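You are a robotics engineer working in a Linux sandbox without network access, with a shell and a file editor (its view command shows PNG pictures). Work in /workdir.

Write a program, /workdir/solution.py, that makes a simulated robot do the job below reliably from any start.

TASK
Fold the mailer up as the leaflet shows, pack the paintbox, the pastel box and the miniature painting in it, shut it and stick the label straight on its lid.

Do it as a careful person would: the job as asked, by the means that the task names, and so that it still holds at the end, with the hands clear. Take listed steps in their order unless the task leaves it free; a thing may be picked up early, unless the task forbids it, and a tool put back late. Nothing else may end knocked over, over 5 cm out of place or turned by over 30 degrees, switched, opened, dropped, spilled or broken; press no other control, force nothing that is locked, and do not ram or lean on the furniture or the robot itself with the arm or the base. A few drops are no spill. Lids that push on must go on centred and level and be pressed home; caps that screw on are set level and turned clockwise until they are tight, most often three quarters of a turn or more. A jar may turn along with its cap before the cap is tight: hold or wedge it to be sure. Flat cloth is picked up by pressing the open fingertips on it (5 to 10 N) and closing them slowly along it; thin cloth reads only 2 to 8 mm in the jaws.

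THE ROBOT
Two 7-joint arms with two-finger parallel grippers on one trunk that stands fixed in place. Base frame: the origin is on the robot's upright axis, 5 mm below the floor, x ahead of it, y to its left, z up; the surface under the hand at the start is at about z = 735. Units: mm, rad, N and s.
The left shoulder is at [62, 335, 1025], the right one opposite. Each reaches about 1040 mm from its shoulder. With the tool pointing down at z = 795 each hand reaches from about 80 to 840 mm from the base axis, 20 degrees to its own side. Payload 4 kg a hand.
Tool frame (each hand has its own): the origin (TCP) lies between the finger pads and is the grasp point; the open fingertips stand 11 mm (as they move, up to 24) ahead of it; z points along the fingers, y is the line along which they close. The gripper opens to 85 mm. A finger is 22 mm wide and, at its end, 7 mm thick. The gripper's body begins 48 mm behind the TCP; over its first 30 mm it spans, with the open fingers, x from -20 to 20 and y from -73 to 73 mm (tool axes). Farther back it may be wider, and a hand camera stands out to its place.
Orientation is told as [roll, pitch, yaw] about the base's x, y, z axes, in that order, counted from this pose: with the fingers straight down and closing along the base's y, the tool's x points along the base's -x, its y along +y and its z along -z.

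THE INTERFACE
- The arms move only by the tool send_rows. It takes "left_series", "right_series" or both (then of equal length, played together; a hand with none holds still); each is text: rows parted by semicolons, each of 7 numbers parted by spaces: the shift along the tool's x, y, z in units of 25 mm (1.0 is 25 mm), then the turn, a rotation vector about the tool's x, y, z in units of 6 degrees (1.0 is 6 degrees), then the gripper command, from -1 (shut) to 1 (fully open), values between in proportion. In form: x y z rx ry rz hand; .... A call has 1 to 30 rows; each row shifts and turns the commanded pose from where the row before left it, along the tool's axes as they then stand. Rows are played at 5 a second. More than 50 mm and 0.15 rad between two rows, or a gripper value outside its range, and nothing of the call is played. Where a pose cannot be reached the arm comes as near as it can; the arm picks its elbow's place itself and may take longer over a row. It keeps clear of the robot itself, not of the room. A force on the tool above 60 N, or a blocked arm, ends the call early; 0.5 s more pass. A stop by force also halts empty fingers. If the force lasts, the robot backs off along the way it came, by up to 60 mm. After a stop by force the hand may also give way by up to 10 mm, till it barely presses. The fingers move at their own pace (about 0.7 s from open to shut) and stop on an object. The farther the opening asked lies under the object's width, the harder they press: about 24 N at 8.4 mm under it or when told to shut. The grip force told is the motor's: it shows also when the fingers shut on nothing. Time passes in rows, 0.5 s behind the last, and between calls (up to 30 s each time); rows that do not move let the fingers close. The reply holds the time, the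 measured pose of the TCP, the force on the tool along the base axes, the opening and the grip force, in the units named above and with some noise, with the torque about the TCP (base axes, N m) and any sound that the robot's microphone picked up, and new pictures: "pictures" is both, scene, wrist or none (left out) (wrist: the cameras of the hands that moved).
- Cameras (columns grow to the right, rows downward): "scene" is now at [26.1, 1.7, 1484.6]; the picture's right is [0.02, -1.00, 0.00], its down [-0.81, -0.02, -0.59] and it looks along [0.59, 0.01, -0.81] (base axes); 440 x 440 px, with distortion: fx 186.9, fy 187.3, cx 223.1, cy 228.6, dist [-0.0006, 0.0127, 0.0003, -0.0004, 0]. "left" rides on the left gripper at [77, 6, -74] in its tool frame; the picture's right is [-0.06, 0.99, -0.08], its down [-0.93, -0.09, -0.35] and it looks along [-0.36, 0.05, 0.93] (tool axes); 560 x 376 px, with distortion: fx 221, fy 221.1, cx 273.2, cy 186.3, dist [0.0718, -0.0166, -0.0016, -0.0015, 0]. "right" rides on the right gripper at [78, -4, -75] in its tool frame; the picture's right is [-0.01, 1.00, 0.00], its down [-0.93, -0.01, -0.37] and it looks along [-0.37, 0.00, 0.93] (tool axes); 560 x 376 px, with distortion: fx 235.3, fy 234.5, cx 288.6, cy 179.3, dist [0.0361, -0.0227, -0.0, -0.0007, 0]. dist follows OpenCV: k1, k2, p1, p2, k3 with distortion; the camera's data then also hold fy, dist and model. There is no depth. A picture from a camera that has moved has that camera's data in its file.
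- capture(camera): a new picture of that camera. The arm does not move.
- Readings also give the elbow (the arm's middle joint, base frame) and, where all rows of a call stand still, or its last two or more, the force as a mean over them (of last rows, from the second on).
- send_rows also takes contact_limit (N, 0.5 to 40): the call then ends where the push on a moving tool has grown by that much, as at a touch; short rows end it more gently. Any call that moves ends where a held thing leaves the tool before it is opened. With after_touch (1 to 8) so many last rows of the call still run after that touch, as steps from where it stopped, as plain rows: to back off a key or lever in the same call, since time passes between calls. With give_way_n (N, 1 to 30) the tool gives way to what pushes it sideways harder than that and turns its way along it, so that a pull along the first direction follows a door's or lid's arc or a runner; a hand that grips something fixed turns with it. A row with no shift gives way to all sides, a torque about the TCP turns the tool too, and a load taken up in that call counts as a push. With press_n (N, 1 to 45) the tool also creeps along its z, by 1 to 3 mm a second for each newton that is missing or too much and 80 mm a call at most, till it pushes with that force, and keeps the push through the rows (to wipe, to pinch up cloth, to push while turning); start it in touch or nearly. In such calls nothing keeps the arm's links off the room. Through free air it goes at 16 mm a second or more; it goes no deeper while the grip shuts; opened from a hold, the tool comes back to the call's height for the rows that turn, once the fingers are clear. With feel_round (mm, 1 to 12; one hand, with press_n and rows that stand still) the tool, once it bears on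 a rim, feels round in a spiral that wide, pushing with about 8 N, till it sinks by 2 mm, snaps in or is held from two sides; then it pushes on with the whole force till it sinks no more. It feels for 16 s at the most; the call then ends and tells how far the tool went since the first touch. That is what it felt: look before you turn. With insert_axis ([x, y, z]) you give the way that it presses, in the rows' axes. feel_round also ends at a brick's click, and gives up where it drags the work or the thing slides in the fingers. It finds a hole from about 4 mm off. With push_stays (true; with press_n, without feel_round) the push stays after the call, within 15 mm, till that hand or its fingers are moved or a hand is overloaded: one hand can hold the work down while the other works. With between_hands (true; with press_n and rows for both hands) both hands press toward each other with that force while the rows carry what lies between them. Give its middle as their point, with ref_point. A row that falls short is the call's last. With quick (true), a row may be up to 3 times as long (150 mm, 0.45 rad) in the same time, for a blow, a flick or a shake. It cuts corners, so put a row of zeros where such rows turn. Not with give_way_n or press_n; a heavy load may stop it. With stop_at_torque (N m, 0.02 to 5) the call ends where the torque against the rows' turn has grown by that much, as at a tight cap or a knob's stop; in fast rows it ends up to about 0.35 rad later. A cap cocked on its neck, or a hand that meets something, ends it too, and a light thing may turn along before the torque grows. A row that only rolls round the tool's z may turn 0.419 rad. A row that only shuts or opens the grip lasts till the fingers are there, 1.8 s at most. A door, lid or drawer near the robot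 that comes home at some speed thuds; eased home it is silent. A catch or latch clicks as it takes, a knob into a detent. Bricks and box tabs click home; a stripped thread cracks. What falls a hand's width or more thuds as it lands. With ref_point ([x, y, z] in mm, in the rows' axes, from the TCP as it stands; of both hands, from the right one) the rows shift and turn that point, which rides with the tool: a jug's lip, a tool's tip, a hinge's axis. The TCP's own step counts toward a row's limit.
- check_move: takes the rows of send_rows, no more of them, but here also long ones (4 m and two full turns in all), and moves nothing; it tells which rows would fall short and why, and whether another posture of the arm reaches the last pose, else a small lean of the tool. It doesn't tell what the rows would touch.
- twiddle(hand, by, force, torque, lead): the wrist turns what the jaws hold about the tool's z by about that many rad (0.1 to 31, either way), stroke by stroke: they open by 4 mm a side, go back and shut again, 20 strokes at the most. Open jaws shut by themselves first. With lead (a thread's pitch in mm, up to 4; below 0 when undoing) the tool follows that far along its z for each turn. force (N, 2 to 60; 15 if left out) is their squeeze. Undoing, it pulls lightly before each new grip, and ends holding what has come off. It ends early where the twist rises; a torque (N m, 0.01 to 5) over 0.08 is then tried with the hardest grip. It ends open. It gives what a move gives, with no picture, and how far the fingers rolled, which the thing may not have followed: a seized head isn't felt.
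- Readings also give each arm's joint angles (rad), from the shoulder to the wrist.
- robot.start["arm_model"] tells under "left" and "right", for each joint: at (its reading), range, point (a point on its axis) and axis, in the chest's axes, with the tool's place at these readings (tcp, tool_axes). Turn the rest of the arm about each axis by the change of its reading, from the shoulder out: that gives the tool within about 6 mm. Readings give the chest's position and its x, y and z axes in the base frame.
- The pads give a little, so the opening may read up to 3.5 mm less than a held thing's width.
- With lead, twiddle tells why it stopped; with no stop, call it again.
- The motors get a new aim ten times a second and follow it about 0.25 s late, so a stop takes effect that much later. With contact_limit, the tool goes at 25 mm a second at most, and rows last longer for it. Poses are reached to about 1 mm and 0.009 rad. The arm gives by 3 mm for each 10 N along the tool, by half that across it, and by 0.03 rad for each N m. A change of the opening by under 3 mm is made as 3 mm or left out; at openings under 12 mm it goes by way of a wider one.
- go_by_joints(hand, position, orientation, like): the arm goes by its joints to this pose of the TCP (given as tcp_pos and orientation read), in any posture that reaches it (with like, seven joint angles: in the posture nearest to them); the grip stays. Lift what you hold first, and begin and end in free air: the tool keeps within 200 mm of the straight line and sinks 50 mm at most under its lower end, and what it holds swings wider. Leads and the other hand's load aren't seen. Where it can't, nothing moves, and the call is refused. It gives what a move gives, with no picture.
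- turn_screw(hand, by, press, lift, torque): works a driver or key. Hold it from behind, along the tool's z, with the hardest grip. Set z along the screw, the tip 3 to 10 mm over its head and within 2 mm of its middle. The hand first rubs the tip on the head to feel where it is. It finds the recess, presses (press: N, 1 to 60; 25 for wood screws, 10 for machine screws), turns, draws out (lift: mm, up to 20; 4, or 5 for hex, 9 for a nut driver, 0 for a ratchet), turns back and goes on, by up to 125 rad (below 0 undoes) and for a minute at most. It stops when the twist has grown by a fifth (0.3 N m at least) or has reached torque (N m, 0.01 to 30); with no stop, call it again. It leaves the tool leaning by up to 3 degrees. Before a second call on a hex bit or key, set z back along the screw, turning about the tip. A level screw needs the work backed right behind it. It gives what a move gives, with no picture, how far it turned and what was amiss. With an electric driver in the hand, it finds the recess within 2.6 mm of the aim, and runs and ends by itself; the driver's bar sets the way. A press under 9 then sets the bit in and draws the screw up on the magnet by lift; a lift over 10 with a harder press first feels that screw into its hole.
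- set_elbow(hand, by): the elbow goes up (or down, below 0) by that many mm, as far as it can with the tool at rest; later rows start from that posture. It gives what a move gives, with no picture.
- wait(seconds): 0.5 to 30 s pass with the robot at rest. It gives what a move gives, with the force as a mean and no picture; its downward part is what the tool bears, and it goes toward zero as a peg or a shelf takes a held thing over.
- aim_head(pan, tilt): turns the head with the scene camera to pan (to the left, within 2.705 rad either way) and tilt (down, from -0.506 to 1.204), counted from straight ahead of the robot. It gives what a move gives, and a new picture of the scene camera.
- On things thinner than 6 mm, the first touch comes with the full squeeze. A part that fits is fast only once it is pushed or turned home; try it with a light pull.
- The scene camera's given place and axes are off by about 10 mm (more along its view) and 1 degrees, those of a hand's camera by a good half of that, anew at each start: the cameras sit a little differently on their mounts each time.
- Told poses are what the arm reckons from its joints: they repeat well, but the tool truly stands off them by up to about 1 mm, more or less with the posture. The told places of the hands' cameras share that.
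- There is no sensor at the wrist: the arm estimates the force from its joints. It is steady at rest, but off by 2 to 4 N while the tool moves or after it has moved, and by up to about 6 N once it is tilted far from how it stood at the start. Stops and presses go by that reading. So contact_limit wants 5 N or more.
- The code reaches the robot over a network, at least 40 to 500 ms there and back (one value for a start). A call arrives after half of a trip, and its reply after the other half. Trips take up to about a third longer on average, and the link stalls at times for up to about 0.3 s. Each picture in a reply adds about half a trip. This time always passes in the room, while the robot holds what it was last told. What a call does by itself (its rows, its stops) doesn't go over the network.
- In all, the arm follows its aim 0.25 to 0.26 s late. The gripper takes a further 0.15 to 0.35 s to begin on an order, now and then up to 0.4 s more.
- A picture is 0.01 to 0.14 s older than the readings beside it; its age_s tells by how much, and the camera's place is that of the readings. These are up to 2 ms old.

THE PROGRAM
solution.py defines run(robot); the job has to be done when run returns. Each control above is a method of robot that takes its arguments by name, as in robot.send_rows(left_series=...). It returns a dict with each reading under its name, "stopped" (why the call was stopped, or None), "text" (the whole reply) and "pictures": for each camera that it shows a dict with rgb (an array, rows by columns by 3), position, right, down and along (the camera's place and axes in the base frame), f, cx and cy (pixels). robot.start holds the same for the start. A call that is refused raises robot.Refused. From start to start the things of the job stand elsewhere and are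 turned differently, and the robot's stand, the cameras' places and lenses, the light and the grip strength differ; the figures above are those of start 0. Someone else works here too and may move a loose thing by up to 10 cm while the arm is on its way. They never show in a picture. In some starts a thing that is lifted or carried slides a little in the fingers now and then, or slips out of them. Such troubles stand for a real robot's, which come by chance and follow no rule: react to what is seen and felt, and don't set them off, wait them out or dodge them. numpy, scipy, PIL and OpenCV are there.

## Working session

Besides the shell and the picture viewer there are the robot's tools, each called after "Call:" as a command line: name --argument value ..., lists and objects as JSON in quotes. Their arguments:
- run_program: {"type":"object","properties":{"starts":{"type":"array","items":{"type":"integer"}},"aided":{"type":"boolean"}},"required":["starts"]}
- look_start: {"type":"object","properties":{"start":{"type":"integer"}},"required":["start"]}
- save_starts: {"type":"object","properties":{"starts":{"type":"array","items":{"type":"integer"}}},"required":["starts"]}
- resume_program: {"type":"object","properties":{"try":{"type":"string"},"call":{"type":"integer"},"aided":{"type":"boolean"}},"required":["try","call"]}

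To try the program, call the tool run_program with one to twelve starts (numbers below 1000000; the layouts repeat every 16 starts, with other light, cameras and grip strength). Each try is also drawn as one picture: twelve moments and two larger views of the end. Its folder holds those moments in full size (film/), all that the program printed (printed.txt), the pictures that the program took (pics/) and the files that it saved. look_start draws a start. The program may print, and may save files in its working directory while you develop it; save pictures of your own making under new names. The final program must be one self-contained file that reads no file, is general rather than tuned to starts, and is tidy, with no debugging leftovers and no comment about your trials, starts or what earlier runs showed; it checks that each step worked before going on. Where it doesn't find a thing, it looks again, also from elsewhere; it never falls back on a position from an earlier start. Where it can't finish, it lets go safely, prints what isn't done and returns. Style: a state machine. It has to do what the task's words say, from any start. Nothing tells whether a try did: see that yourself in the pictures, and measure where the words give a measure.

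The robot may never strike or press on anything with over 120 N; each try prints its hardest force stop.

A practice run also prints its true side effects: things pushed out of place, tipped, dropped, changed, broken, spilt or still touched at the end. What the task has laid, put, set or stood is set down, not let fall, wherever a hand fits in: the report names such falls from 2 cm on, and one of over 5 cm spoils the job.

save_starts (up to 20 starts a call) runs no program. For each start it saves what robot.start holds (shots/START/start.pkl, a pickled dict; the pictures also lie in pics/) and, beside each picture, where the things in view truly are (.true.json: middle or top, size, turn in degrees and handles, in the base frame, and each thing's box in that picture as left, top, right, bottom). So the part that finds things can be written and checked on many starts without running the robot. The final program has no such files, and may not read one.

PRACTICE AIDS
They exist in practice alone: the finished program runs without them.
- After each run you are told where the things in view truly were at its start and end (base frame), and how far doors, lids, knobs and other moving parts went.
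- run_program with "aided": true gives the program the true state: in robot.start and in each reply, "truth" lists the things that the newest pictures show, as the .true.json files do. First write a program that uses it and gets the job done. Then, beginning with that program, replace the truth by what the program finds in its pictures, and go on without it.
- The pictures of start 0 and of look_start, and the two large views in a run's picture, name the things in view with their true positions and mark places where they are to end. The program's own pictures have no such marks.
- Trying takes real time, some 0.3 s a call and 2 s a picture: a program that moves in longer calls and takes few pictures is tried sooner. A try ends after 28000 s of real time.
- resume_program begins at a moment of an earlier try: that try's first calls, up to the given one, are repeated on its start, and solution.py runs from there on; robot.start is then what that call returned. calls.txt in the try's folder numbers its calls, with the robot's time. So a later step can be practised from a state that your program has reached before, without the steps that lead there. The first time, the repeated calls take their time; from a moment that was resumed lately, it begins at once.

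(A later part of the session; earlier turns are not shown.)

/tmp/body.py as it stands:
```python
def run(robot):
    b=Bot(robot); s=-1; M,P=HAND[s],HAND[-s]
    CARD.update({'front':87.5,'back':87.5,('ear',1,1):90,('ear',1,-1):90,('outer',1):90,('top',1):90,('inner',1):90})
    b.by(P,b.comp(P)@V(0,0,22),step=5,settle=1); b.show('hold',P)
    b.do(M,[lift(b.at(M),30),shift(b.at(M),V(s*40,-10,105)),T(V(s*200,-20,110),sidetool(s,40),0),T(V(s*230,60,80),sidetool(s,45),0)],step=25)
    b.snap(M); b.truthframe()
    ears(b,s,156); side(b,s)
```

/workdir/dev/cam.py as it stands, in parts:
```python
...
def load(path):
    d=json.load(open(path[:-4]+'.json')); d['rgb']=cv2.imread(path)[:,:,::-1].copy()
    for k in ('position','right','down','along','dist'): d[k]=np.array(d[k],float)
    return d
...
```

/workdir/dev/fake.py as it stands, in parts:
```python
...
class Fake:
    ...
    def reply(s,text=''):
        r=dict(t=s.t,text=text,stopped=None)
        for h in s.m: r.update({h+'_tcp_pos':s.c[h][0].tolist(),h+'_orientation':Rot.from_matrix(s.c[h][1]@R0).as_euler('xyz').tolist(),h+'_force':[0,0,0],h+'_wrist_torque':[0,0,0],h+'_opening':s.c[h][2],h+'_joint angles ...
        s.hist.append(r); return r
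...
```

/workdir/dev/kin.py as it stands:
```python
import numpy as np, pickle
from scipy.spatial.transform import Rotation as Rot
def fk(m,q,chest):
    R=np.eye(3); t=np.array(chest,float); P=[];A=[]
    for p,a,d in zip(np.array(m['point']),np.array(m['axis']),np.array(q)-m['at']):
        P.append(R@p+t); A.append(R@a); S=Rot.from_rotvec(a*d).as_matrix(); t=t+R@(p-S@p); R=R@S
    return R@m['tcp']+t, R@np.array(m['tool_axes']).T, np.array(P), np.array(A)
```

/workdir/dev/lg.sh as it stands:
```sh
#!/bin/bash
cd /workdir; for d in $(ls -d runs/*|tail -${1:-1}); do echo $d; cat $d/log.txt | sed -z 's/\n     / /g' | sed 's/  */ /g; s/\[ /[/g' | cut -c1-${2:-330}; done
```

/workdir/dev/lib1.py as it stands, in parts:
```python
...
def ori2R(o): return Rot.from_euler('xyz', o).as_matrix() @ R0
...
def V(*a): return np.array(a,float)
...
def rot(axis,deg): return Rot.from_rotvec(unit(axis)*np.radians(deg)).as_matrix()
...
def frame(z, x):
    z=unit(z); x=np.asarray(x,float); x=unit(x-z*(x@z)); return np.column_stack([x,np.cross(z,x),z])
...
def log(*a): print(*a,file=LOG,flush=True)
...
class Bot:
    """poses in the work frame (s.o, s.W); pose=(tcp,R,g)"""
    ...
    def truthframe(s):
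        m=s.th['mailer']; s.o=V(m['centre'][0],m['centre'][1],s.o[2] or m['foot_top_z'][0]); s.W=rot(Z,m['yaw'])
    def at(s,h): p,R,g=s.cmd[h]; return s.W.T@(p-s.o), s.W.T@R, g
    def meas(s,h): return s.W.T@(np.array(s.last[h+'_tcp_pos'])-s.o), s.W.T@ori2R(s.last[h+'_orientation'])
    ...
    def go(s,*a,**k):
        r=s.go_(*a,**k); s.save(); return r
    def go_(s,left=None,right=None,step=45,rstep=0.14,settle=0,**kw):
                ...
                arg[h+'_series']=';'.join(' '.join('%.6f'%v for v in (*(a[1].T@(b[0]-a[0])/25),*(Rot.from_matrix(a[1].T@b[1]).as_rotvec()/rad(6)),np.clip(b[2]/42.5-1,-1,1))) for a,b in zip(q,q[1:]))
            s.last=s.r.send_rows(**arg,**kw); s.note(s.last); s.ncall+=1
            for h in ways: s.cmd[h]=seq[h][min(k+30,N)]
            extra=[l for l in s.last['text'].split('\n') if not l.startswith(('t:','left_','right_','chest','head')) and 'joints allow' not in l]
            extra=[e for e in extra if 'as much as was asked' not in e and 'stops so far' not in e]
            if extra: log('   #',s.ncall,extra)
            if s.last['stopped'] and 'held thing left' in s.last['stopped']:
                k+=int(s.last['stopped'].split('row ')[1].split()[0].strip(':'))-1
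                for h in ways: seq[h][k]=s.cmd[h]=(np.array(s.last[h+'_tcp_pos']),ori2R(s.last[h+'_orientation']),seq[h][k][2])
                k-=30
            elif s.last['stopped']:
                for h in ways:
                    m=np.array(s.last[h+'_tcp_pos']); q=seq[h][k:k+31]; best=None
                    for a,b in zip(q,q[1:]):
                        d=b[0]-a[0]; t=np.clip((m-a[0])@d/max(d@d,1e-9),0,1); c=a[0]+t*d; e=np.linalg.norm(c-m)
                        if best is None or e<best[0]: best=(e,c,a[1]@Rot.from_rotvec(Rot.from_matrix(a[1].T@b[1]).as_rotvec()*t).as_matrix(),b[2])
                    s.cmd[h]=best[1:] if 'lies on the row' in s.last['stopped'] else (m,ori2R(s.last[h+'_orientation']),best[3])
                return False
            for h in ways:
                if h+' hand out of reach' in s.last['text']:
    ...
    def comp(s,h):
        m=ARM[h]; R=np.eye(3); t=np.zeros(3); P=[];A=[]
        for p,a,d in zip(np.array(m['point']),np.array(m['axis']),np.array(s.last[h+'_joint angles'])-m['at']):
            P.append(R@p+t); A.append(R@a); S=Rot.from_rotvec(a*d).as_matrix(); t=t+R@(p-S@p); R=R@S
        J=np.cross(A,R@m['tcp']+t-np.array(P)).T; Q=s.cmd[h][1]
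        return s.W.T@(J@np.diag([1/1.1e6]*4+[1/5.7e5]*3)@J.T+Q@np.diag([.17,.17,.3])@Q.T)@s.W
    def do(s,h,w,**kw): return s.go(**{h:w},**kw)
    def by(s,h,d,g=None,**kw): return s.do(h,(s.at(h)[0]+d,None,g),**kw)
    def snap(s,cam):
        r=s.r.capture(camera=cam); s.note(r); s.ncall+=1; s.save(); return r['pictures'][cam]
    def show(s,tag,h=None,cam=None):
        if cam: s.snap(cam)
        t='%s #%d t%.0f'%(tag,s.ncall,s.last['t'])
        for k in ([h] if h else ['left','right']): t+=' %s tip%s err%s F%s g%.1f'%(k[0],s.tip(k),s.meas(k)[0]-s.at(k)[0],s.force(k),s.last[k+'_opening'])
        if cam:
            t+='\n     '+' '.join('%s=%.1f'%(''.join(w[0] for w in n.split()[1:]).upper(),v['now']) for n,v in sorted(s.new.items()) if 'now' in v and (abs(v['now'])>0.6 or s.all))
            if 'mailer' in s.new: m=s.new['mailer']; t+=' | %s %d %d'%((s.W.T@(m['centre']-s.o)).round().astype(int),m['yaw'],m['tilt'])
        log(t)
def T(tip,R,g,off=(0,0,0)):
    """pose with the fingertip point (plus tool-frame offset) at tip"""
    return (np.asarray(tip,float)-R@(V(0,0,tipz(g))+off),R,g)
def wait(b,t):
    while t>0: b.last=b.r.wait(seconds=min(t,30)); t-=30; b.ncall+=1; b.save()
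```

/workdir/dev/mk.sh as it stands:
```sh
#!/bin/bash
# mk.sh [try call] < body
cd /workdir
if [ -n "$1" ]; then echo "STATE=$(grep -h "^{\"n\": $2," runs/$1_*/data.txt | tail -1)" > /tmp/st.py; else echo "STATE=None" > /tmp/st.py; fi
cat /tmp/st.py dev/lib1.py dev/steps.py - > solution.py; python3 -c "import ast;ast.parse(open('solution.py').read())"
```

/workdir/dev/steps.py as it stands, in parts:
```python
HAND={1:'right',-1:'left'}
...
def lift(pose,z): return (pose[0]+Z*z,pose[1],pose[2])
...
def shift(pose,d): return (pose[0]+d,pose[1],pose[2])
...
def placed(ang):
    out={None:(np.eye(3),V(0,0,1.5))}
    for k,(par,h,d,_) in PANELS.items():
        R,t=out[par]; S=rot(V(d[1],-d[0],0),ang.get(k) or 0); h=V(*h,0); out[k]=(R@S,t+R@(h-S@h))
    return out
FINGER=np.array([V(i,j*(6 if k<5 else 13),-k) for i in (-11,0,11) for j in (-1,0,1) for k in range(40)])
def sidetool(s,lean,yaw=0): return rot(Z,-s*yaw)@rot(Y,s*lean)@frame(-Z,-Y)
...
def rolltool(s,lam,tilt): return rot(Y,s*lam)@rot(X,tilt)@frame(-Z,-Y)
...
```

```bash
cd /workdir; python3 - <<'E'
s=open('/workdir/dev/lib1.py').read()
s=s.replace("""                for h in ways: seq[h][k]=s.cmd[h]=(np.array(s.last[h+'_tcp_pos']),ori2R(s.last[h+'_orientation']),seq[h][k][2])
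                k-=30
            elif s.last['stopped']:
""","""                for h in s.cmd:
                    if h not in ways: ways[h]=1; seq[h]=[s.cmd[h]]*(N+1)
                    seq[h][k]=s.cmd[h]=(np.array(s.last[h+'_tcp_pos']),ori2R(s.last[h+'_orientation']),seq[h][k][2])
                k-=30
            elif s.last['stopped']:
                for h in s.cmd:
                    if h not in ways and 'lies on the row' not in s.last['stopped']: s.cmd[h]=(np.array(s.last[h+'_tcp_pos']),ori2R(s.last[h+'_orientation']),s.cmd[h][2])
""")
open('/workdir/dev/lib1.py','w').write(s)
E
sed -i "s/    b.by(P,b.comp/    b.cmd[M]=(np.array(b.last[M+'_tcp_pos']),ori2R(b.last[M+'_orientation']),0); b.by(P,b.comp/" /tmp/body.py; dev/mk.sh 036 177 < /tmp/body.py; python3 dev/dry.py | head -4
```

```text
 t 94.40000000000045
left min [-0.97  0.69 -1.34  1.36 -0.77 -0.69  0.36] max [1.12 1.56 0.73 2.53 1.45 1.23 3.05]
right min [-0.19  1.4  -1.38  2.05  1.85  1.41  1.29] max [-0.19  1.42 -1.37  2.06  1.87  1.41  1.3 ]
hand-hand (58, 178) body-table (1, 183)Exception ignored on flushing sys.stdout:
BrokenPipeError: [Errno 32] Broken pipe
```

Call:
resume_program --try "036_start15" --call 177 --aided true

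```text
start 15: the program ran to its end; ended at 420 s after 44 calls; force stops 0; side effects: art box right side is still touched; art box right roll is still touched; art box right inner is still touched; art box left side is still touched; art box left roll is still touched; art box left inner is still touched; picture: runs/038_start15/film.png
truly, at the start (base frame, mm): mailer middle [397.0, -26.0, 728.0], turned -89.0 degrees; paintbox middle [585.0, 221.0, 734.0], turned -107.0 degrees; mailer inside top [401.0, -26.0, 729.0], turned -89.0 degrees; pastel box middle [474.0, 366.0, 734.0], turned -70.0 degrees; miniature painting middle [643.0, 422.0, 735.0], turned 37.0 degrees; label middle [447.0, -392.0, 801.0], turned -101.0 degrees; mailer left inner wall middle [394.0, 183.0, 728.0], turned to 0.0 degrees (shut 90.0, open 0.0); leaflet middle [837.0, 313.0, 859.0], turned -89.0 degrees; mailer left lid wing middle [579.0, 90.0, 728.0], turned to 0.0 degrees (shut 90.0, open 0.0); mailer left back ear middle [486.0, 96.0, 728.0], turned to 0.0 degrees (shut 90.0, open 0.0); mailer left wall top middle [394.0, 146.0, 728.0], turned to 0.0 degrees (shut 90.0, open 0.0); mailer back wall middle [490.0, -25.0, 728.0], turned to -0.0 degrees (shut 90.0, open 0.0); mailer right back ear middle [490.0, -145.0, 728.0], turned to 0.0 degrees (shut 90.0, open 0.0); mailer right outer wall middle [399.0, -160.0, 728.0], turned to -0.0 degrees (shut 90.0, open 0.0); mailer left outer wall middle [395.0, 107.0, 728.0], turned to -0.0 degrees (shut 90.0, open 0.0); mailer lid middle [581.0, -23.0, 728.0], turned to -0.0 degrees (shut 90.0, open 0.0)
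truly, at the end (base frame, mm): mailer middle [494.0, -17.0, 728.0], turned -87.0 degrees; paintbox middle [585.0, 182.0, 734.0], turned -108.0 degrees; mailer inside top [498.0, -17.0, 729.0], turned -87.0 degrees; pastel box middle [474.0, 366.0, 734.0], turned -70.0 degrees; miniature painting middle [643.0, 422.0, 735.0], turned 37.0 degrees; label middle [447.0, -392.0, 801.0], turned -101.0 degrees; mailer left inner wall middle [489.0, 67.0, 765.0], turned to 84.0 degrees (shut 90.0, open 0.0); mailer right inner wall middle [499.0, -109.0, 763.0], turned to 85.5 degrees (shut 90.0, open 0.0); mailer right outer wall middle [499.0, -116.0, 763.0], turned to 89.7 degrees (shut 90.0, open 0.0); mailer left outer wall middle [488.0, 81.0, 763.0], turned to 89.1 degrees (shut 90.0, open 0.0); mailer right front ear middle [468.0, -114.0, 761.0], turned to 89.5 degrees (shut 90.0, open 0.0); mailer left wall top middle [489.0, 78.0, 798.0], turned to 83.5 degrees (shut 90.0, open 0.0); mailer left front ear middle [457.0, 76.0, 761.0], turned to 89.5 degrees (shut 90.0, open 0.0); mailer right wall top middle [499.0, -112.0, 797.0], turned to 94.8 degrees (shut 90.0, open 0.0); mailer back wall middle [553.0, -14.0, 763.0], turned to 88.1 degrees (shut 90.0, open 0.0); mailer front wall middle [437.0, -20.0, 762.0], turned to 90.9 degrees (shut 90.0, open 0.0)
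truly, parts that move: mailer left inner wall turns from 90 (shut) to 0 (open) degrees: 0 at the start, 0 to 84 on the way, 84 at the end; mailer left lid wing turns from 90 (shut) to 0 (open) degrees: 0 at the start, 0 to 0 on the way, 0 at the end; mailer left back ear turns from 90 (shut) to 0 (open) degrees: 0 at the start, -8.6 to 156.3 on the way, 89.4 at the end; mailer left wall top turns from 90 (shut) to 0 (open) degrees: 0 at the start, 0 to 98.7 on the way, 83.5 at the end; mailer back wall turns from 90 (shut) to 0 (open) degrees: -0 at the start, -0 to 88.1 on the way, 88.1 at the end; mailer right back ear turns from 90 (shut) to 0 (open) degrees: 0 at the start, 0 to 89.6 on the way, 89.5 at the end; mailer right outer wall turns from 90 (shut) to 0 (open) degrees: -0 at the start, -0 to 90 on the way, 89.7 at the end; mailer left outer wall turns from 90 (shut) to 0 (open) degrees: -0 at the start, -0 to 90.3 on the way, 89.1 at the end
```

```bash
cd /workdir && dev/lg.sh | sed 's/ R[A-Z][A-Z]=[0-9.]*//g'
```

```text
runs/038_start15
hold #178 t315 r tip[95.6 25.1 8.1] err[-2. 4.9 16. ] F[-0.4 4.2 29. ] g9.1
pre #182 t322 l tip[-133.8 90.6 21.9] err[1.4 1.3 6. ] F[-2. -0.4 9.5] g0.0 FW=87.4 LBE=-8.6 | [0 0 2] -86 0
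ear156 #184 t327 l tip[-59.8 28.3 11.6] err[-0. -0.6 0.5] F[0.7 -2.5 0.1] g0.0 BW=87.9 FW=87.7 LBE=155.5 LFE=-10.3 | [0 -2 2] -86 0
rel #187 t341 l tip[-183.2 24.6 34.1] err[0.1 0.1 0.6] F[1.1 -0.1 -3.3] g0.0 FW=88.0 LBE=89.2 | [0 -2 2] -86 0
pre #189 t344 l tip[-134.6 -92.5 9.2] err[0.1 -0.3 0.5] F[-0.3 -0.1 -1.5] g0.0 BW=88.0 FW=88.0 LFE=-10.3 | [-1 -2 2] -86 0
ear156 #191 t349 l tip[-60.9 -26.3 9.3] err[0.1 0.2 0.3] F[-0.4 2.1 0.3] g0.0 FW=91.1 LBE=89.2 LFE=152.3 | [-1 -2 2] -85 0
rel #194 t364 l tip[-187.8 -24.9 27.9] err[-0. 1.3 -0.8] F[-0.1 1.1 -0.3] g0.0 FW=91.0 LFE=89.9 | [-1 -1 2] -85 0
push #197 t374 l tip[-257.7 2.6 0.8] err[-4.4 1.4 0.3] F[-8.2 0.9 -1.1] g13.7
roll #198 t377 l tip[-255.7 4.9 7.6] err[-3.6 1.5 0.6] F[-5.8 -1.6 0.4] g14.1
swap #199 t379 l tip[-259. -2.3 7. ] err[-4.9 0.3 0. ] F[-7.9 -0.6 -0.1] g13.3
under #200 t384 l tip[-234.6 -3.3 8.8] err[-0.1 1.4 0.3] F[0.5 -0.7 -1.1] g14.1
flap25 #202 t387 l tip[-226.5 0.2 43.2] err[0.3 1.1 0.8] F[-1. 0.2 -2.6] g0.0 BW=88.1 FW=91.0 LIW=7.9 LOW=16.0 LWT=8.7 | [0 0 2] -86 0
 # 203 ['stopped in row 8 (left hand): the held thing left the tool; the commanded pose is now the measured one']
flap90 #205 t394 l tip[-104.6 -10.7 118.6] err[0.6 -0.7 0.1] F[-0.4 -0.2 -1.4] g0.0 FW=91.0 LFE=89.9 LIW=5.3 LOW=84.9 LWT=5.9 | [-1 -1 2] -85 0
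roll90 #207 t399 l tip[-78. 9. 55.9] err[-0. -0.2 0.4] F[-1.8 -1.9 0.8] g64.2 LBE=90.0 LFE=90.0 LIW=8.3 LOW=90.3 LWT=79.4 | [0 0 2] -86 0
roll166 #209 t404 l tip[-88.9 18.4 38.9] err[1.3 -1.6 0.5] F[-0.2 -2.5 1. ] g21.7 LBE=89.6 LFE=89.6 LIW=62.0 LOW=90.0 LWT=98.7 | [0 2 2] -87 0
down #211 t406 l tip[-87.2 21.7 31.2] err[7.2 1.7 12.9] F[3.6 -4.7 21.7] g24.3 LBE=89.5 LFE=89.6 LIW=62.3 LOW=89.8 LWT=98.6 | [0 2 2] -87 0
pinch #213 t408 l tip[-87.8 22. 30.1] err[6.6 1.9 11.8] F[3.1 -3.4 20.2] g23.6 LBE=89.5 LFE=89.5 LIW=64.3 LOW=89.2 LWT=97.8 | [0 2 2] -87 0
press #215 t412 l tip[-86. 22.4 17.5] err[13.6 7.4 21.7] F[6.3 -0.7 34.7] g27.0 BW=88.1 LBE=89.5 LFE=89.5 LIW=69.2 LOW=89.5 LWT=93.9 | [0 2 2] -87 0
press #217 t414 l tip[-87.2 21.6 13.7] err[15. 9. 26.2] F[7.5 0.1 45.3] g24.3 BW=88.1 LBE=89.4 LFE=89.5 LIW=80.2 LOW=89.1 LWT=86.2 | [0 2 2] -87 0
press #219 t416 l tip[-87.4 21.1 13.1] err[16.6 10.3 31. ] F[9.4 0.8 52.4] g24.3 BW=88.1 LBE=89.4 LFE=89.5 LIW=81.1 LOW=89.1 LWT=85.6 | [0 2 2] -87 0
press #221 t420 l tip[-87.9 21.3 13.6] err[12. 6.5 18.1] F[7.9 0.4 30. ] g23.6 BW=88.1 LBE=89.4 LFE=89.5 LIW=83.9 LOW=89.1 LWT=83.6 | [0 2 2] -87 0
```

```bash
cd /workdir; dev/mk.sh 038 209 <<'E'
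def run(robot):
    b=Bot(robot); s=-1; M,P=HAND[s],HAND[-s]
    b.show('now',None,M)
    b.by(M,V(s*4.5,0,6),4,step=1,settle=3); b.show('pinch',M,M)
    wait(b,4)
    b.do(M,(None,None,15),settle=3); b.show('ease',M,M)
    p=T(V(s*95,20,18),rolltool(s,0,26),15)
    b.do(M,p,step=5,settle=1); b.show('down',M,M)
    b.do(M,(None,None,4),settle=3); b.show('pinch',M,M); p=b.at(M)
    for F in (35,50,60,35): b.do(M,shift(p,b.comp(M)@V(0,0,-F)-Z*4),step=2,settle=2); b.show('press',M,M)
E
python3 dev/dry.py | head -4
```

```text
 t 22.399999999999974
left min [ 0.9   0.67  0.35  2.05  0.04 -0.06  2.26] max [1.04 0.85 0.47 2.12 0.08 0.06 2.3 ]
right min [-0.19  1.37 -1.41  2.01  1.78  1.41  1.34] max [-0.19  1.37 -1.41  2.01  1.78  1.41  1.34]
hand-hand (65, 216) body-table (24, 224)
```

Call:
resume_program --try "038_start15" --call 209 --aided true

```text
start 15: the program ran to its end; ended at 433 s after 18 calls; force stops 1, the hardest at 60 N; side effects: art box right side is still touched; art box right roll is still touched; art box right inner is still touched; art box left side is still touched; art box left roll is still touched; art box left inner is still touched; picture: runs/039_start15/film.png
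truly, at the start (base frame, mm): mailer middle [397.0, -26.0, 728.0], turned -89.0 degrees; paintbox middle [585.0, 221.0, 734.0], turned -107.0 degrees; mailer inside top [401.0, -26.0, 729.0], turned -89.0 degrees; pastel box middle [474.0, 366.0, 734.0], turned -70.0 degrees; miniature painting middle [643.0, 422.0, 735.0], turned 37.0 degrees; label middle [447.0, -392.0, 801.0], turned -101.0 degrees; mailer left inner wall middle [394.0, 183.0, 728.0], turned to 0.0 degrees (shut 90.0, open 0.0); leaflet middle [837.0, 313.0, 859.0], turned -89.0 degrees; mailer left lid wing middle [579.0, 90.0, 728.0], turned to 0.0 degrees (shut 90.0, open 0.0); mailer left back ear middle [486.0, 96.0, 728.0], turned to 0.0 degrees (shut 90.0, open 0.0); mailer left wall top middle [394.0, 146.0, 728.0], turned to 0.0 degrees (shut 90.0, open 0.0); mailer back wall middle [490.0, -25.0, 728.0], turned to -0.0 degrees (shut 90.0, open 0.0); mailer right back ear middle [490.0, -145.0, 728.0], turned to 0.0 degrees (shut 90.0, open 0.0); mailer right outer wall middle [399.0, -160.0, 728.0], turned to -0.0 degrees (shut 90.0, open 0.0); mailer left outer wall middle [395.0, 107.0, 728.0], turned to -0.0 degrees (shut 90.0, open 0.0); mailer lid middle [581.0, -23.0, 728.0], turned to -0.0 degrees (shut 90.0, open 0.0)
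truly, at the end (base frame, mm): mailer middle [495.0, -15.0, 728.0], turned -87.0 degrees; paintbox middle [585.0, 182.0, 734.0], turned -108.0 degrees; mailer inside top [499.0, -15.0, 729.0], turned -87.0 degrees; pastel box middle [474.0, 366.0, 734.0], turned -70.0 degrees; miniature painting middle [643.0, 422.0, 735.0], turned 37.0 degrees; label middle [447.0, -392.0, 801.0], turned -101.0 degrees; mailer left outer wall middle [490.0, 83.0, 763.0], turned to 89.9 degrees (shut 90.0, open 0.0); mailer left inner wall middle [490.0, 76.0, 766.0], turned to 109.6 degrees (shut 90.0, open 0.0); mailer right inner wall middle [500.0, -107.0, 763.0], turned to 85.6 degrees (shut 90.0, open 0.0); mailer right outer wall middle [501.0, -113.0, 763.0], turned to 89.7 degrees (shut 90.0, open 0.0); mailer right front ear middle [469.0, -111.0, 761.0], turned to 89.5 degrees (shut 90.0, open 0.0); mailer left back ear middle [523.0, 82.0, 762.0], turned to 89.6 degrees (shut 90.0, open 0.0); mailer left front ear middle [459.0, 78.0, 761.0], turned to 89.6 degrees (shut 90.0, open 0.0); mailer left wall top middle [490.0, 80.0, 799.0], turned to 69.4 degrees (shut 90.0, open 0.0); mailer right wall top middle [500.0, -110.0, 797.0], turned to 94.8 degrees (shut 90.0, open 0.0); mailer front wall middle [438.0, -18.0, 762.0], turned to 90.9 degrees (shut 90.0, open 0.0)
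truly, parts that move: mailer left inner wall turns from 90 (shut) to 0 (open) degrees: 0 at the start, 0 to 109.6 on the way, 109.6 at the end; mailer left lid wing turns from 90 (shut) to 0 (open) degrees: 0 at the start, 0 to 0 on the way, 0 at the end; mailer left back ear turns from 90 (shut) to 0 (open) degrees: 0 at the start, -8.6 to 156.3 on the way, 89.6 at the end; mailer left wall top turns from 90 (shut) to 0 (open) degrees: 0 at the start, 0 to 98.7 on the way, 69.4 at the end; mailer back wall turns from 90 (shut) to 0 (open) degrees: -0 at the start, -0 to 88.2 on the way, 88.2 at the end; mailer right back ear turns from 90 (shut) to 0 (open) degrees: 0 at the start, 0 to 89.6 on the way, 89.5 at the end; mailer right outer wall turns from 90 (shut) to 0 (open) degrees: -0 at the start, -0 to 90 on the way, 89.7 at the end; mailer left outer wall turns from 90 (shut) to 0 (open) degrees: -0 at the start, -0.2 to 90.3 on the way, 89.9 at the end
```

```bash
cd /workdir && dev/lg.sh | sed 's/ R[A-Z][A-Z]=[0-9.]*//g'
```

```text
runs/039_start15
now #210 t404 l tip[-88.9 18.4 38.9] err[1.3 -1.6 0.5] F[-0.2 -2.5 1. ] g21.7 r tip[95.7 -0.4 7. ] err[-1.5 2. 15.1] F[2.9 1.7 30.9] g9.5 LBE=89.6 LFE=89.6 LIW=62.0 LOW=90.0 LWT=98.7 | [0 2 2] -87 0
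pinch #212 t408 l tip[-91.1 18.4 43. ] err[3.5 -1.4 -1.2] F[4.8 -5. -0.2] g19.4 LBE=89.5 LFE=89.5 LIW=75.7 LOW=89.1 LWT=89.3 | [-1 2 4] -87 1
ease #215 t415 l tip[-93.3 19.4 43.2] err[1.6 -0.6 -1. ] F[3.2 -3.3 -0.4] g16.7 LBE=89.5 LFE=89.5 LIW=86.6 LOW=89.2 LWT=81.6 | [-2 2 3] -87 1
down #217 t418 l tip[-91.9 22.6 26.5] err[2.9 2.5 8.3] F[-1.1 -2.9 16.4] g19.8 LBE=89.5 LFE=89.5 LIW=86.9 LOW=89.2 LWT=81.5 | [-2 3 2] -87 0
pinch #219 t420 l tip[-92.6 22.7 26.2] err[2.1 2.5 8. ] F[-1.5 -3.9 16.3] g18.2 LBE=89.5 LFE=89.5 LIW=91.7 LOW=89.2 LWT=78.3 | [-2 3 2] -87 0
press #221 t424 l tip[-94.7 22.2 14.7] err[5.6 7.1 19.2] F[0.2 0.8 36.4] g13.7 BW=88.2 LBE=89.5 LFE=89.5 LIW=106.0 LOW=89.7 LWT=70.1 | [-2 3 2] -87 0
press #223 t426 l tip[-94.8 22. 14.2] err[7.8 9.2 26.4] F[0.7 0.6 51.2] g13.3 FW=90.9 LBE=89.5 LFE=89.5 LIW=106.4 LOW=89.7 LWT=70.1 | [-2 3 2] -87 0
 # 224 ['stopped in row 5 (left hand): the force on the tool passed its limit at 60 N (the readings are from after the stop); the commanded pose is now the measured one']
press #225 t428 l tip[-96.4 21.4 14.2] err[0. 0. 0.] F[1.5 0.5 59. ] g10.6 FW=90.9 LBE=89.6 LFE=89.6 LIW=109.6 LOW=89.9 LWT=69.2 | [-2 3 2] -87 0
press #227 t432 l tip[-96.4 21.8 13.8] err[4. 6.9 18.2] F[-2.1 1.1 38.3] g10.6 FW=90.9 LBE=89.6 LFE=89.6 LIW=109.6 LOW=89.9 LWT=69.4 | [-2 3 2] -87 0
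```

```bash
cd /workdir && dev/mk.sh 038 209 <<'E'
def run(robot):
    b=Bot(robot); s=-1; M,P=HAND[s],HAND[-s]
    R=rolltool(s,0,26)
    def at(g,z,gg=None): p=T(V(s*(100-g/2),20,z),R,g); return (p[0],p[1],g if gg is None else gg)
    b.do(M,[at(36,39)],step=3,settle=2); b.do(M,[at(36,19)],step=5,settle=1); b.show('deep',M,M)
    b.do(M,[at(36,19,0),at(36,19,0),at(20,20,0)],step=5,settle=2); b.show('pinch',M,M)
    for i in range(2): b.do(M,[at(b.last[M+'_opening'],21,0)],step=3,settle=3); b.show('pinch',M,M); log(b.last[M+'_gripper_force'])
    p=at(10,14,0)
    for F in (20,35,45,55,35): b.do(M,shift(p,b.comp(M)@V(0,0,-F)),step=2,settle=2); b.show('press',M,M)
E
python3 dev/dry.py 2>&1| head -4
```

```text
Traceback (most recent call last):
  File "/workdir/dev/dry.py", line 8, in <module>
    try: ns['run'](f)
         ~~~~~~~~~^^^
```

Call:
resume_program --try "038_start15" --call 209 --aided true

```text
start 15: the program ran to its end; ended at 428 s after 19 calls; force stops 0; side effects: art box right side is still touched; art box right roll is still touched; art box right inner is still touched; art box left side is still touched; art box left roll is still touched; art box left inner is still touched; picture: runs/040_start15/film.png
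truly, at the start (base frame, mm): mailer middle [397.0, -26.0, 728.0], turned -89.0 degrees; paintbox middle [585.0, 221.0, 734.0], turned -107.0 degrees; mailer inside top [401.0, -26.0, 729.0], turned -89.0 degrees; pastel box middle [474.0, 366.0, 734.0], turned -70.0 degrees; miniature painting middle [643.0, 422.0, 735.0], turned 37.0 degrees; label middle [447.0, -392.0, 801.0], turned -101.0 degrees; mailer left inner wall middle [394.0, 183.0, 728.0], turned to 0.0 degrees (shut 90.0, open 0.0); leaflet middle [837.0, 313.0, 859.0], turned -89.0 degrees; mailer left lid wing middle [579.0, 90.0, 728.0], turned to 0.0 degrees (shut 90.0, open 0.0); mailer left back ear middle [486.0, 96.0, 728.0], turned to 0.0 degrees (shut 90.0, open 0.0); mailer left wall top middle [394.0, 146.0, 728.0], turned to 0.0 degrees (shut 90.0, open 0.0); mailer back wall middle [490.0, -25.0, 728.0], turned to -0.0 degrees (shut 90.0, open 0.0); mailer right back ear middle [490.0, -145.0, 728.0], turned to 0.0 degrees (shut 90.0, open 0.0); mailer right outer wall middle [399.0, -160.0, 728.0], turned to -0.0 degrees (shut 90.0, open 0.0); mailer left outer wall middle [395.0, 107.0, 728.0], turned to -0.0 degrees (shut 90.0, open 0.0); mailer lid middle [581.0, -23.0, 728.0], turned to -0.0 degrees (shut 90.0, open 0.0)
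truly, at the end (base frame, mm): mailer middle [492.0, -17.0, 728.0], turned -85.0 degrees; paintbox middle [585.0, 182.0, 734.0], turned -108.0 degrees; mailer inside top [496.0, -16.0, 729.0], turned -85.0 degrees; pastel box middle [474.0, 366.0, 734.0], turned -70.0 degrees; miniature painting middle [643.0, 422.0, 735.0], turned 37.0 degrees; label middle [447.0, -392.0, 801.0], turned -101.0 degrees; mailer right inner wall middle [499.0, -108.0, 763.0], turned to 85.5 degrees (shut 90.0, open 0.0); mailer left outer wall middle [484.0, 81.0, 763.0], turned to 89.7 degrees (shut 90.0, open 0.0); mailer left inner wall middle [484.0, 75.0, 763.0], turned to 86.7 degrees (shut 90.0, open 0.0); mailer right outer wall middle [499.0, -115.0, 763.0], turned to 89.7 degrees (shut 90.0, open 0.0); mailer left back ear middle [516.0, 81.0, 762.0], turned to 89.5 degrees (shut 90.0, open 0.0); mailer right front ear middle [468.0, -114.0, 761.0], turned to 89.5 degrees (shut 90.0, open 0.0); mailer left wall top middle [484.0, 78.0, 797.0], turned to 93.7 degrees (shut 90.0, open 0.0); mailer left front ear middle [453.0, 76.0, 761.0], turned to 89.5 degrees (shut 90.0, open 0.0); mailer right wall top middle [499.0, -112.0, 797.0], turned to 94.8 degrees (shut 90.0, open 0.0); mailer back wall middle [549.0, -12.0, 763.0], turned to 89.2 degrees (shut 90.0, open 0.0)
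truly, parts that move: mailer left inner wall turns from 90 (shut) to 0 (open) degrees: 0 at the start, 0 to 110 on the way, 86.7 at the end; mailer left lid wing turns from 90 (shut) to 0 (open) degrees: 0 at the start, 0 to 0 on the way, 0 at the end; mailer left back ear turns from 90 (shut) to 0 (open) degrees: 0 at the start, 0 to 89.5 on the way, 89.5 at the end; mailer left wall top turns from 90 (shut) to 0 (open) degrees: 0 at the start, 0 to 98.7 on the way, 93.7 at the end; mailer back wall turns from 90 (shut) to 0 (open) degrees: -0 at the start, -0 to 89.2 on the way, 89.2 at the end; mailer right back ear turns from 90 (shut) to 0 (open) degrees: 0 at the start, 0 to 89.5 on the way, 89.5 at the end; mailer right outer wall turns from 90 (shut) to 0 (open) degrees: -0 at the start, -0 to 89.7 on the way, 89.7 at the end; mailer left outer wall turns from 90 (shut) to 0 (open) degrees: -0 at the start, -0 to 90.4 on the way, 89.7 at the end
```

```bash
cd /workdir && dev/lg.sh | sed 's/ R[A-Z][A-Z]=[0-9.]*//g'
```

```text
runs/040_start15
deep #212 t408 l tip[-83.8 20.7 22.1] err[-1.9 0.7 3.1] F[-3.1 -1.8 7.8] g36.5 BW=88.2 LFE=90.0 LIW=55.5 LOW=90.4 LWT=98.5 | [-1 0 2] -86 0
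pinch #214 t411 l tip[-90.2 20.9 21.9] err[-0.3 0.9 1.8] F[-1.3 -1.6 3.6] g20.5 BW=88.1 LFE=90.0 LIW=92.8 LOW=89.9 LWT=76.9 | [0 0 2] -86 0
pinch #216 t413 l tip[-95.3 21.3 21.6] err[-5.3 1.1 0.7] F[-7.8 0.2 2. ] g9.1 BW=88.1 LFE=89.9 LIW=109.9 LOW=90.3 LWT=70.1 | [0 0 2] -86 0
19.4
pinch #218 t415 l tip[-95.7 20.3 21.8] err[-0.2 0.1 0.8] F[-2. 0.4 0. ] g9.5 FW=90.9 LFE=89.6 LIW=109.3 LOW=90.0 LWT=70.8 | [0 0 2] -86 0
19.8
 # 219 ['heard: click, click']
press #220 t418 l tip[-95.6 20. 15.9] err[2.4 2.5 12.1] F[-2.2 -1.2 23.3] g9.5 LBE=89.5 LFE=89.5 LIW=99.6 LOW=89.7 LWT=80.8 | [0 0 2] -85 0
press #222 t421 l tip[-95.8 20. 13.6] err[4.5 4.7 17.6] F[-1.9 -1.3 34.5] g9.1 LBE=89.5 LFE=89.5 LIW=97.4 LOW=89.7 LWT=82.9 | [0 0 2] -85 0
press #224 t423 l tip[-95.5 19.6 12.4] err[6.4 6. 21.9] F[-1.6 0.6 42.6] g9.1 BW=89.1 LBE=89.5 LFE=89.5 LIW=90.6 LOW=89.6 LWT=89.8 | [0 0 2] -85 0
press #226 t425 l tip[-95.7 19.1 11.5] err[7.7 7.1 26.3] F[0.7 1.5 50.5] g9.5 BW=89.2 LBE=89.5 LFE=89.5 LIW=87.9 LOW=89.6 LWT=92.5 | [0 0 2] -85 0
press #228 t428 l tip[-95.8 19. 11.5] err[4.7 4.2 15.9] F[-0.2 0.4 31.4] g9.1 BW=89.2 LBE=89.5 LFE=89.5 LIW=86.7 LOW=89.7 LWT=93.7 | [0 0 2] -85 0
```

```bash
cd /workdir
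python3 - <<'E'
import json
for t in json.load(open('/workdir/shots/15/pics/000_scene.true.json'))['things'][:7]: print({k:v for k,v in t.items() if k!='box'})
E
cat >> dev/steps.py <<'E'
TRAY={'front':90,'back':89,'lid':1,**{(k,s):90 for k in ('outer','top','inner') for s in (1,-1)},**{('ear',s,t):90 for s in (1,-1) for t in (1,-1)}}
def pack(b):
    h='left'; z=3
    for name in ('miniature painting','pastel box','paintbox'):
        b.snap('scene'); t=b.th[name]; c=b.W.T@(t['centre']-b.o); L,Wd,H=t['size']; yaw=t['yaw']-np.degrees(np.arctan2(b.W[1,0],b.W[0,0]))
        if name=='paintbox': Rp=rot(X,4)@frame(-Z,X); Rg=rot(Z,(yaw+90)%180-90)@frame(-Z,X); y=-8
        else: Rp=rot(X,12)@frame(-Z,-Y); Rg=rot(Z,(yaw-90+10)%180-10)@Rp; y=-2
        g=T(V(c[0],c[1],6),Rg,Wd); op=(g[0],g[1],Wd+28)
        b.do(h,[lift(op,130),op],settle=1); b.do(h,(None,None,0),settle=3); b.show('grip',h)
        p=T(V(0,y,6+z),Rp,Wd); p=(p[0],p[1],0)
        b.do(h,[lift(b.at(h),130),shift(p,V(-200,-70,130-z)),shift(p,V(0,-70,130-z)),shift(p,V(0,-20,85-z)),shift(p,V(0,0,70-z))]); b.show('over',h,h)
        b.do(h,lift(p,1),step=12,settle=1); b.show('down',h,h)
        b.do(h,(None,None,Wd+8),settle=3); p=b.at(h)
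        b.do(h,[lift(p,75-z),shift(p,V(0,-70,130-z)),shift(p,V(-200,-70,130-z))],step=25); b.show('out',h,h); z+=H
E
cat > /tmp/body.py <<'E'
def run(robot):
    b=Bot(robot); CARD.update(TRAY); b.snap('left'); b.truthframe()
    q={HAND[s]:(*b.meas(HAND[s]),0) for s in (1,-1)}
    b.go(**{h:lift(q[h],1) for h in q},step=8); b.go(**{h:(None,None,25) for h in q},settle=3)
    b.go(**{HAND[s]:[shift(b.at(HAND[s]),V(0,-35,75)),T(V(s*330,-50,200),frame(-Z,rot(Z,s*45)@(-s*X)),40)] for s in (1,-1)},step=30); b.show('free',None,'scene'); b.truthframe()
    pack(b); b.snap('scene')
E
sed -i "s/h+'_wrist_torque':\[0,0,0\],/h+'_wrist_torque':[0,0,0],h+'_gripper_force':0,/" dev/fake.py; dev/mk.sh 040 228 < /tmp/body.py; python3 dev/dry.py | grep -v "(23[012],"
```

```text
{'name': 'mailer', 'centre': [397.0, -26.0, 728.0], 'size': [196.0, 115.0, 3.0], 'yaw': -89.0, 'tilt': 0, 'foot_top_z': [726.0, 729.0]}
{'name': 'paintbox', 'centre': [585.0, 221.0, 734.0], 'size': [116.0, 49.0, 15.0], 'yaw': -107.0, 'tilt': 0, 'foot_top_z': [726.0, 742.0]}
{'name': 'mailer inside', 'top': [401.0, -26.0, 729.0], 'size': [152.0, 88.0], 'yaw': -89.0}
{'name': 'pastel box', 'centre': [474.0, 366.0, 734.0], 'size': [74.0, 51.0, 16.0], 'yaw': -70.0, 'tilt': 0, 'foot_top_z': [726.0, 742.0]}
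{'name': 'miniature painting', 'centre': [643.0, 422.0, 735.0], 'size': [80.0, 54.0, 17.0], 'yaw': 37.0, 'tilt': 0, 'foot_top_z': [726.0, 744.0]}
{'name': 'label', 'centre': [447.0, -392.0, 801.0], 'size': [100.0, 95.0, 0.0], 'yaw': -101.0, 'tilt': 0, 'foot_top_z': [800.0, 802.0]}
{'name': 'mailer left inner wall', 'centre': [394.0, 183.0, 728.0], 'handles': [[393.0, 210.0, 728.0]], 'moves': 'turns', 'axis': [1.0, 0.02, 0.0], 'pivot': [394.0, 149.0, 728.0], 'now': 0.0, 'shut_open': [90.0, 0.0]}
 t 58.00000000000017
left min [ 0.14  0.26  0.34  1.44 -0.65  0.    1.15] max [1.32 0.93 0.98 2.18 0.11 1.13 2.91]
right min [-0.83  1.12 -1.81  1.76  1.08  1.41  1.3 ] max [-0.19  1.39 -1.39  2.1   1.84  1.7   1.41]
hand-hand (60, 231) body-table (42, 230)
near (255, 'l', ('wing', -1)) (0.0, [98.0, 16.0, -89.0])
near (256, 'l', ('wing', -1)) (0.0, [98.0, 16.0, -120.0])
near (257, 'l', ('wing', -1)) (0.0, [98.0, 16.0, -89.0])
near (261, 'l', 'front') (4.4, [-11.0, 41.0, -10.0])
near (261, 'l', 'lid') (0.5, [20.0, -71.0, -60.0])
near (262, 'l', 'front') (5.8, [-11.0, 41.0, 10.0])
near (262, 'l', 'lid') (0.5, [20.0, -71.0, -60.0])
near (262, 'l', 'tuck') (1.7, [20.0, -71.0, -77.0])
```

```bash
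cd /workdir && sed -i "s/Rp=rot(X,4)@frame(-Z,X); Rg=rot(Z,(yaw+90)%180-90)@frame(-Z,X); y=-8/Rp=rot(X,5)@frame(-Z,-X); Rg=rot(Z,(yaw+90)%180-90)@frame(-Z,-X); y=-9; b.do(h,[T(V(-300,0,200),frame(-Z,d),60) for d in (X,Y)])/" dev/steps.py; dev/mk.sh 040 228 < /tmp/body.py; python3 dev/dry.py | grep -v "(23[012],"
```

```text
 t 63.600000000000236
left min [ 0.14  0.26  0.34  1.45 -1.27  0.   -1.55] max [1.57 1.26 1.68 2.18 0.11 1.46 2.91]
right min [-0.83  1.12 -1.81  1.76  1.08  1.41  1.3 ] max [-0.19  1.39 -1.39  2.1   1.84  1.7   1.41]
hand-hand (60, 231) body-table (42, 230)
near (262, 'l', 'front') (3.0, [11.0, -41.0, -10.0])
near (262, 'l', 'lid') (3.0, [-20.0, 71.0, -60.0])
near (263, 'l', 'front') (4.7, [11.0, -41.0, 10.0])
near (263, 'l', 'lid') (3.0, [-20.0, 71.0, -60.0])
near (263, 'l', 'tuck') (4.5, [-20.0, 71.0, -77.0])
```

Call:
resume_program --try "040_start15" --call 228 --aided true

```text
start 15: the program ran to its end; ended at 502 s after 37 calls; force stops 0; side effects: paintbox was let fall 4 cm into its place; picture: runs/041_start15/film.png
truly, at the start (base frame, mm): mailer middle [397.0, -26.0, 728.0], turned -89.0 degrees; paintbox middle [585.0, 221.0, 734.0], turned -107.0 degrees; mailer inside top [401.0, -26.0, 729.0], turned -89.0 degrees; pastel box middle [474.0, 366.0, 734.0], turned -70.0 degrees; miniature painting middle [643.0, 422.0, 735.0], turned 37.0 degrees; label middle [447.0, -392.0, 801.0], turned -101.0 degrees; mailer left inner wall middle [394.0, 183.0, 728.0], turned to 0.0 degrees (shut 90.0, open 0.0); leaflet middle [837.0, 313.0, 859.0], turned -89.0 degrees; mailer left lid wing middle [579.0, 90.0, 728.0], turned to 0.0 degrees (shut 90.0, open 0.0); mailer left back ear middle [486.0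, 96.0, 728.0], turned to 0.0 degrees (shut 90.0, open 0.0); mailer left wall top middle [394.0, 146.0, 728.0], turned to 0.0 degrees (shut 90.0, open 0.0); mailer back wall middle [490.0, -25.0, 728.0], turned to -0.0 degrees (shut 90.0, open 0.0); mailer right back ear middle [490.0, -145.0, 728.0], turned to 0.0 degrees (shut 90.0, open 0.0); mailer right outer wall middle [399.0, -160.0, 728.0], turned to -0.0 degrees (shut 90.0, open 0.0); mailer left outer wall middle [395.0, 107.0, 728.0], turned to -0.0 degrees (shut 90.0, open 0.0); mailer lid middle [581.0, -23.0, 728.0], turned to -0.0 degrees (shut 90.0, open 0.0)
truly, at the end (base frame, mm): mailer middle [381.0, -136.0, 728.0], turned -20.0 degrees; paintbox middle [482.0, -18.0, 734.0], turned -84.0 degrees; mailer inside top [382.0, -132.0, 729.0], turned -20.0 degrees; pastel box middle [373.0, -131.0, 754.0], turned -111.0 degrees; miniature painting middle [372.0, -132.0, 738.0], turned 69.0 degrees; label middle [447.0, -392.0, 801.0], turned -101.0 degrees; label feeder middle [482.0, -399.0, 764.0], turned -101.0 degrees; mailer right wall top middle [470.0, -168.0, 797.0], turned to 93.7 degrees (shut 90.0, open 0.0); mailer right lid wing middle [505.0, -123.0, 854.0], turned to 0.0 degrees (shut 90.0, open 0.0); mailer left lid wing middle [293.0, -47.0, 853.0], turned to 1.4 degrees (shut 90.0, open 0.0); mailer right outer wall middle [473.0, -169.0, 763.0], turned to 89.6 degrees (shut 90.0, open 0.0); mailer right inner wall middle [466.0, -167.0, 763.0], turned to 85.7 degrees (shut 90.0, open 0.0); mailer lid middle [399.0, -85.0, 854.0], turned to 1.3 degrees (shut 90.0, open 0.0); mailer front wall middle [361.0, -189.0, 762.0], turned to 90.6 degrees (shut 90.0, open 0.0); mailer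 tuck flap middle [398.0, -89.0, 941.0], turned to 1.0 degrees (shut 90.0, open 0.0); mailer back wall middle [400.0, -82.0, 763.0], turned to 91.0 degrees (shut 90.0, open 0.0)
truly, parts that move: mailer left inner wall turns from 90 (shut) to 0 (open) degrees: 0 at the start, 0 to 110 on the way, 86.7 at the end; mailer left lid wing turns from 90 (shut) to 0 (open) degrees: 0 at the start, 0 to 1.4 on the way, 1.4 at the end; mailer left back ear turns from 90 (shut) to 0 (open) degrees: 0 at the start, 0 to 89.5 on the way, 89.5 at the end; mailer left wall top turns from 90 (shut) to 0 (open) degrees: 0 at the start, 0 to 98.7 on the way, 92.7 at the end; mailer back wall turns from 90 (shut) to 0 (open) degrees: -0 at the start, -0 to 91 on the way, 91 at the end; mailer right back ear turns from 90 (shut) to 0 (open) degrees: 0 at the start, 0 to 89.5 on the way, 89.5 at the end; mailer right outer wall turns from 90 (shut) to 0 (open) degrees: -0 at the start, -0 to 89.7 on the way, 89.6 at the end; mailer left outer wall turns from 90 (shut) to 0 (open) degrees: -0 at the start, -0 to 90.4 on the way, 89.6 at the end
```

```bash
cd /workdir && dev/lg.sh | sed 's/ [LR][A-Z][A-Z]=[0-9.]*//g'
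```

```text
runs/041_start15
free #233 t435 l tip[-329.1 -49.6 200.3] err[0.8 0.4 0.2] F[-0.5 0.3 -0.1] g40.3 r tip[329.9 -49.8 199.5] err[0. 0.1 -0.4] F[-1. 0.9 -0.7] g38.8 | [0 0 2] -86 0
grip #236 t441 l tip[-427.2 181.8 5.9] err[0.2 0.4 -0.2] F[-0.5 -1.3 -1.7] g54.0
over #238 t446 l tip[1.5 -3.4 76.4] err[1.5 -1.4 0.4] F[-1.1 -0.4 -1.6] g54.0 BW=89.3 FW=90.8 | [0 0 2] -86 0
down #240 t449 l tip[0.7 -2.5 9.9] err[0.6 -0.5 -0.1] F[-0.6 -1.5 -0.6] g54.0 BW=89.3 FW=90.8 | [0 0 2] -86 0
out #243 t456 l tip[-199.1 -73.1 138.6] err[0.9 -0.7 -0.2] F[-0.3 -1. -0.1] g61.9 BW=89.3 FW=90.8 TF=1.0 | [0 0 2] -86 0
grip #246 t463 l tip[-382.5 7.9 5.4] err[0.8 -0.8 -0.6] F[-1. -0.2 -0.8] g50.9
over #248 t469 l tip[1.1 -2.6 75.3] err[1.1 -0.7 -0.7] F[1.4 -1.7 0.3] g50.9 BW=89.3 FW=90.8 | [0 0 2] -86 0
down #250 t472 l tip[1.1 -2.9 26.6] err[1.1 -1. -0.4] F[-1.7 0.5 -1.4] g50.9 BW=89.3 FW=90.8 | [0 0 2] -86 0
out #253 t478 l tip[-199. -73.5 138. ] err[1. -1.2 -0.6] F[0.8 0.7 -1.8] g58.9 BW=89.3 FW=90.8 TF=1.0 | [0 0 2] -86 0
grip #257 t490 l tip[-191.4 106.1 5.2] err[0.7 -0.5 -0.6] F[-0.2 1.4 -0.8] g47.9
over #259 t494 l tip[1. -9.1 75. ] err[1. -0.1 -0.8] F[-1.7 -0.7 -1.5] g47.9 BW=91.0 L=1.3 TF=1.0 | [111 -119 2] -20 0
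down #261 t496 l tip[0.7 -10.1 41.9] err[0.7 -1.1 -0.9] F[-1.6 -1.2 -2.9] g47.9 BW=91.0 L=1.3 TF=1.0 | [111 -119 2] -20 0
out #264 t502 l tip[-199.6 -80.3 137.8] err[0.3 -1.1 -0.8] F[-0.8 0.4 0.1] g57.4 BW=91.0 FW=90.6 L=1.3 TF=1.0 | [111 -119 2] -20 0
```

```bash
cd /workdir && cat >> dev/steps.py <<'E'
def holdwall(b,s):
    h=HAND[s]; R=rolltool(s,0,32); p=T(V(s*95,-22,42),R,10); op=(p[0],R,36)
    b.do(h,[shift(op,V(s*20,-75,70)),shift(op,V(0,-28,45)),op],step=20,settle=1); b.do(h,(None,None,0),settle=3)
    b.by(h,b.comp(h)@V(0,0,-8),settle=1); b.show('hold',h)
def leavewall(b,s):
    h=HAND[s]; b.do(h,(*b.meas(h),None)); b.do(h,(None,None,30),settle=3); p=b.at(h)
    b.do(h,[shift(p,V(0,-28,45)),shift(p,V(s*20,-75,70))],step=20)
def wingpose(s,e,gap=0):
    R=rot(X,np.interp(e,[0,50,100,160],[-5,0,15,25]))@sidetool(s,np.interp(e,[40,160],[62,45]))
    Q,o=placed({**CARD,('wing',s):e})['wing',s]; c0=V(s*(87+np.interp(e,[20,70,120,160],[50,42,42,52])),190,0); c=FINGER@R.T@Q+c0
    adv=c[s*c[:,0]<148,2].max()
    return T(o+Q@(c0-Z*(1.5+adv+gap)),R,0)
def wing(b,s,top=162,dwell=10):
    h=HAND[s]; p0=wingpose(s,0,12)
    b.do(h,[shift(p0,V(s*110,-100,20)),shift(p0,V(s*70,0,10)),p0]); b.show('pre',h,h); CARD['wing',s]=None
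    b.do(h,[wingpose(s,e) for e in np.linspace(0,top,20)],step=10,settle=1); b.show('wing',h,h); wait(b,dwell)
    b.do(h,[wingpose(s,e) for e in np.linspace(top,75,6)]+[shift(wingpose(s,75),V(s*65,-30,20))],step=20); b.show('rel',h,h); CARD['wing',s]=95
E
cat > /tmp/body.py <<'E'
def run(robot):
    b=Bot(robot); CARD.update(TRAY); h='left'; z=36; Wd=49
    p=T(V(0,-9,5+z),rot(X,5)@frame(-Z,-X),Wd); p=(p[0],p[1],0)
    b.do(h,[shift(b.at(h),V(-80,0,30)),shift(p,V(-270,-70,130-z)),shift(p,V(0,-70,130-z)),shift(p,V(0,-20,85-z)),shift(p,V(0,0,70-z))]); b.show('over',h,h)
    b.do(h,lift(p,2),step=12,settle=1); b.show('down',h,h)
    b.do(h,(None,None,Wd+6),settle=3); p=b.at(h)
    b.do(h,[lift(p,75-z),shift(p,V(0,-70,130-z)),shift(p,V(-270,-70,160-z))],step=25); b.show('out',h,h)
    b.do(h,[T(V(-270,-70,170),frame(-Z,d),0) for d in (Y,X,X-Y)]); b.show('free',None,'scene'); b.truthframe()
    for s in (1,-1): holdwall(b,-s); wing(b,s); leavewall(b,-s)
    b.show('end',None,'scene')
E
dev/mk.sh 041 257 < /tmp/body.py; python3 dev/dry.py | grep -v "ear\|top\|outer\|inner"
```

```text
 t 84.20000000000019
left min [-0.27  0.25  0.13  1.54 -1.09 -1.48 -1.66] max [1.65 1.12 1.56 2.46 2.06 1.26 2.23]
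right min [-1.    1.09 -2.1   1.26  0.97  1.1   0.81] max [-0.06  1.95 -1.36  2.45  1.98  1.71  2.6 ]
hand-hand (84, 280) body-table (68, 291)
```

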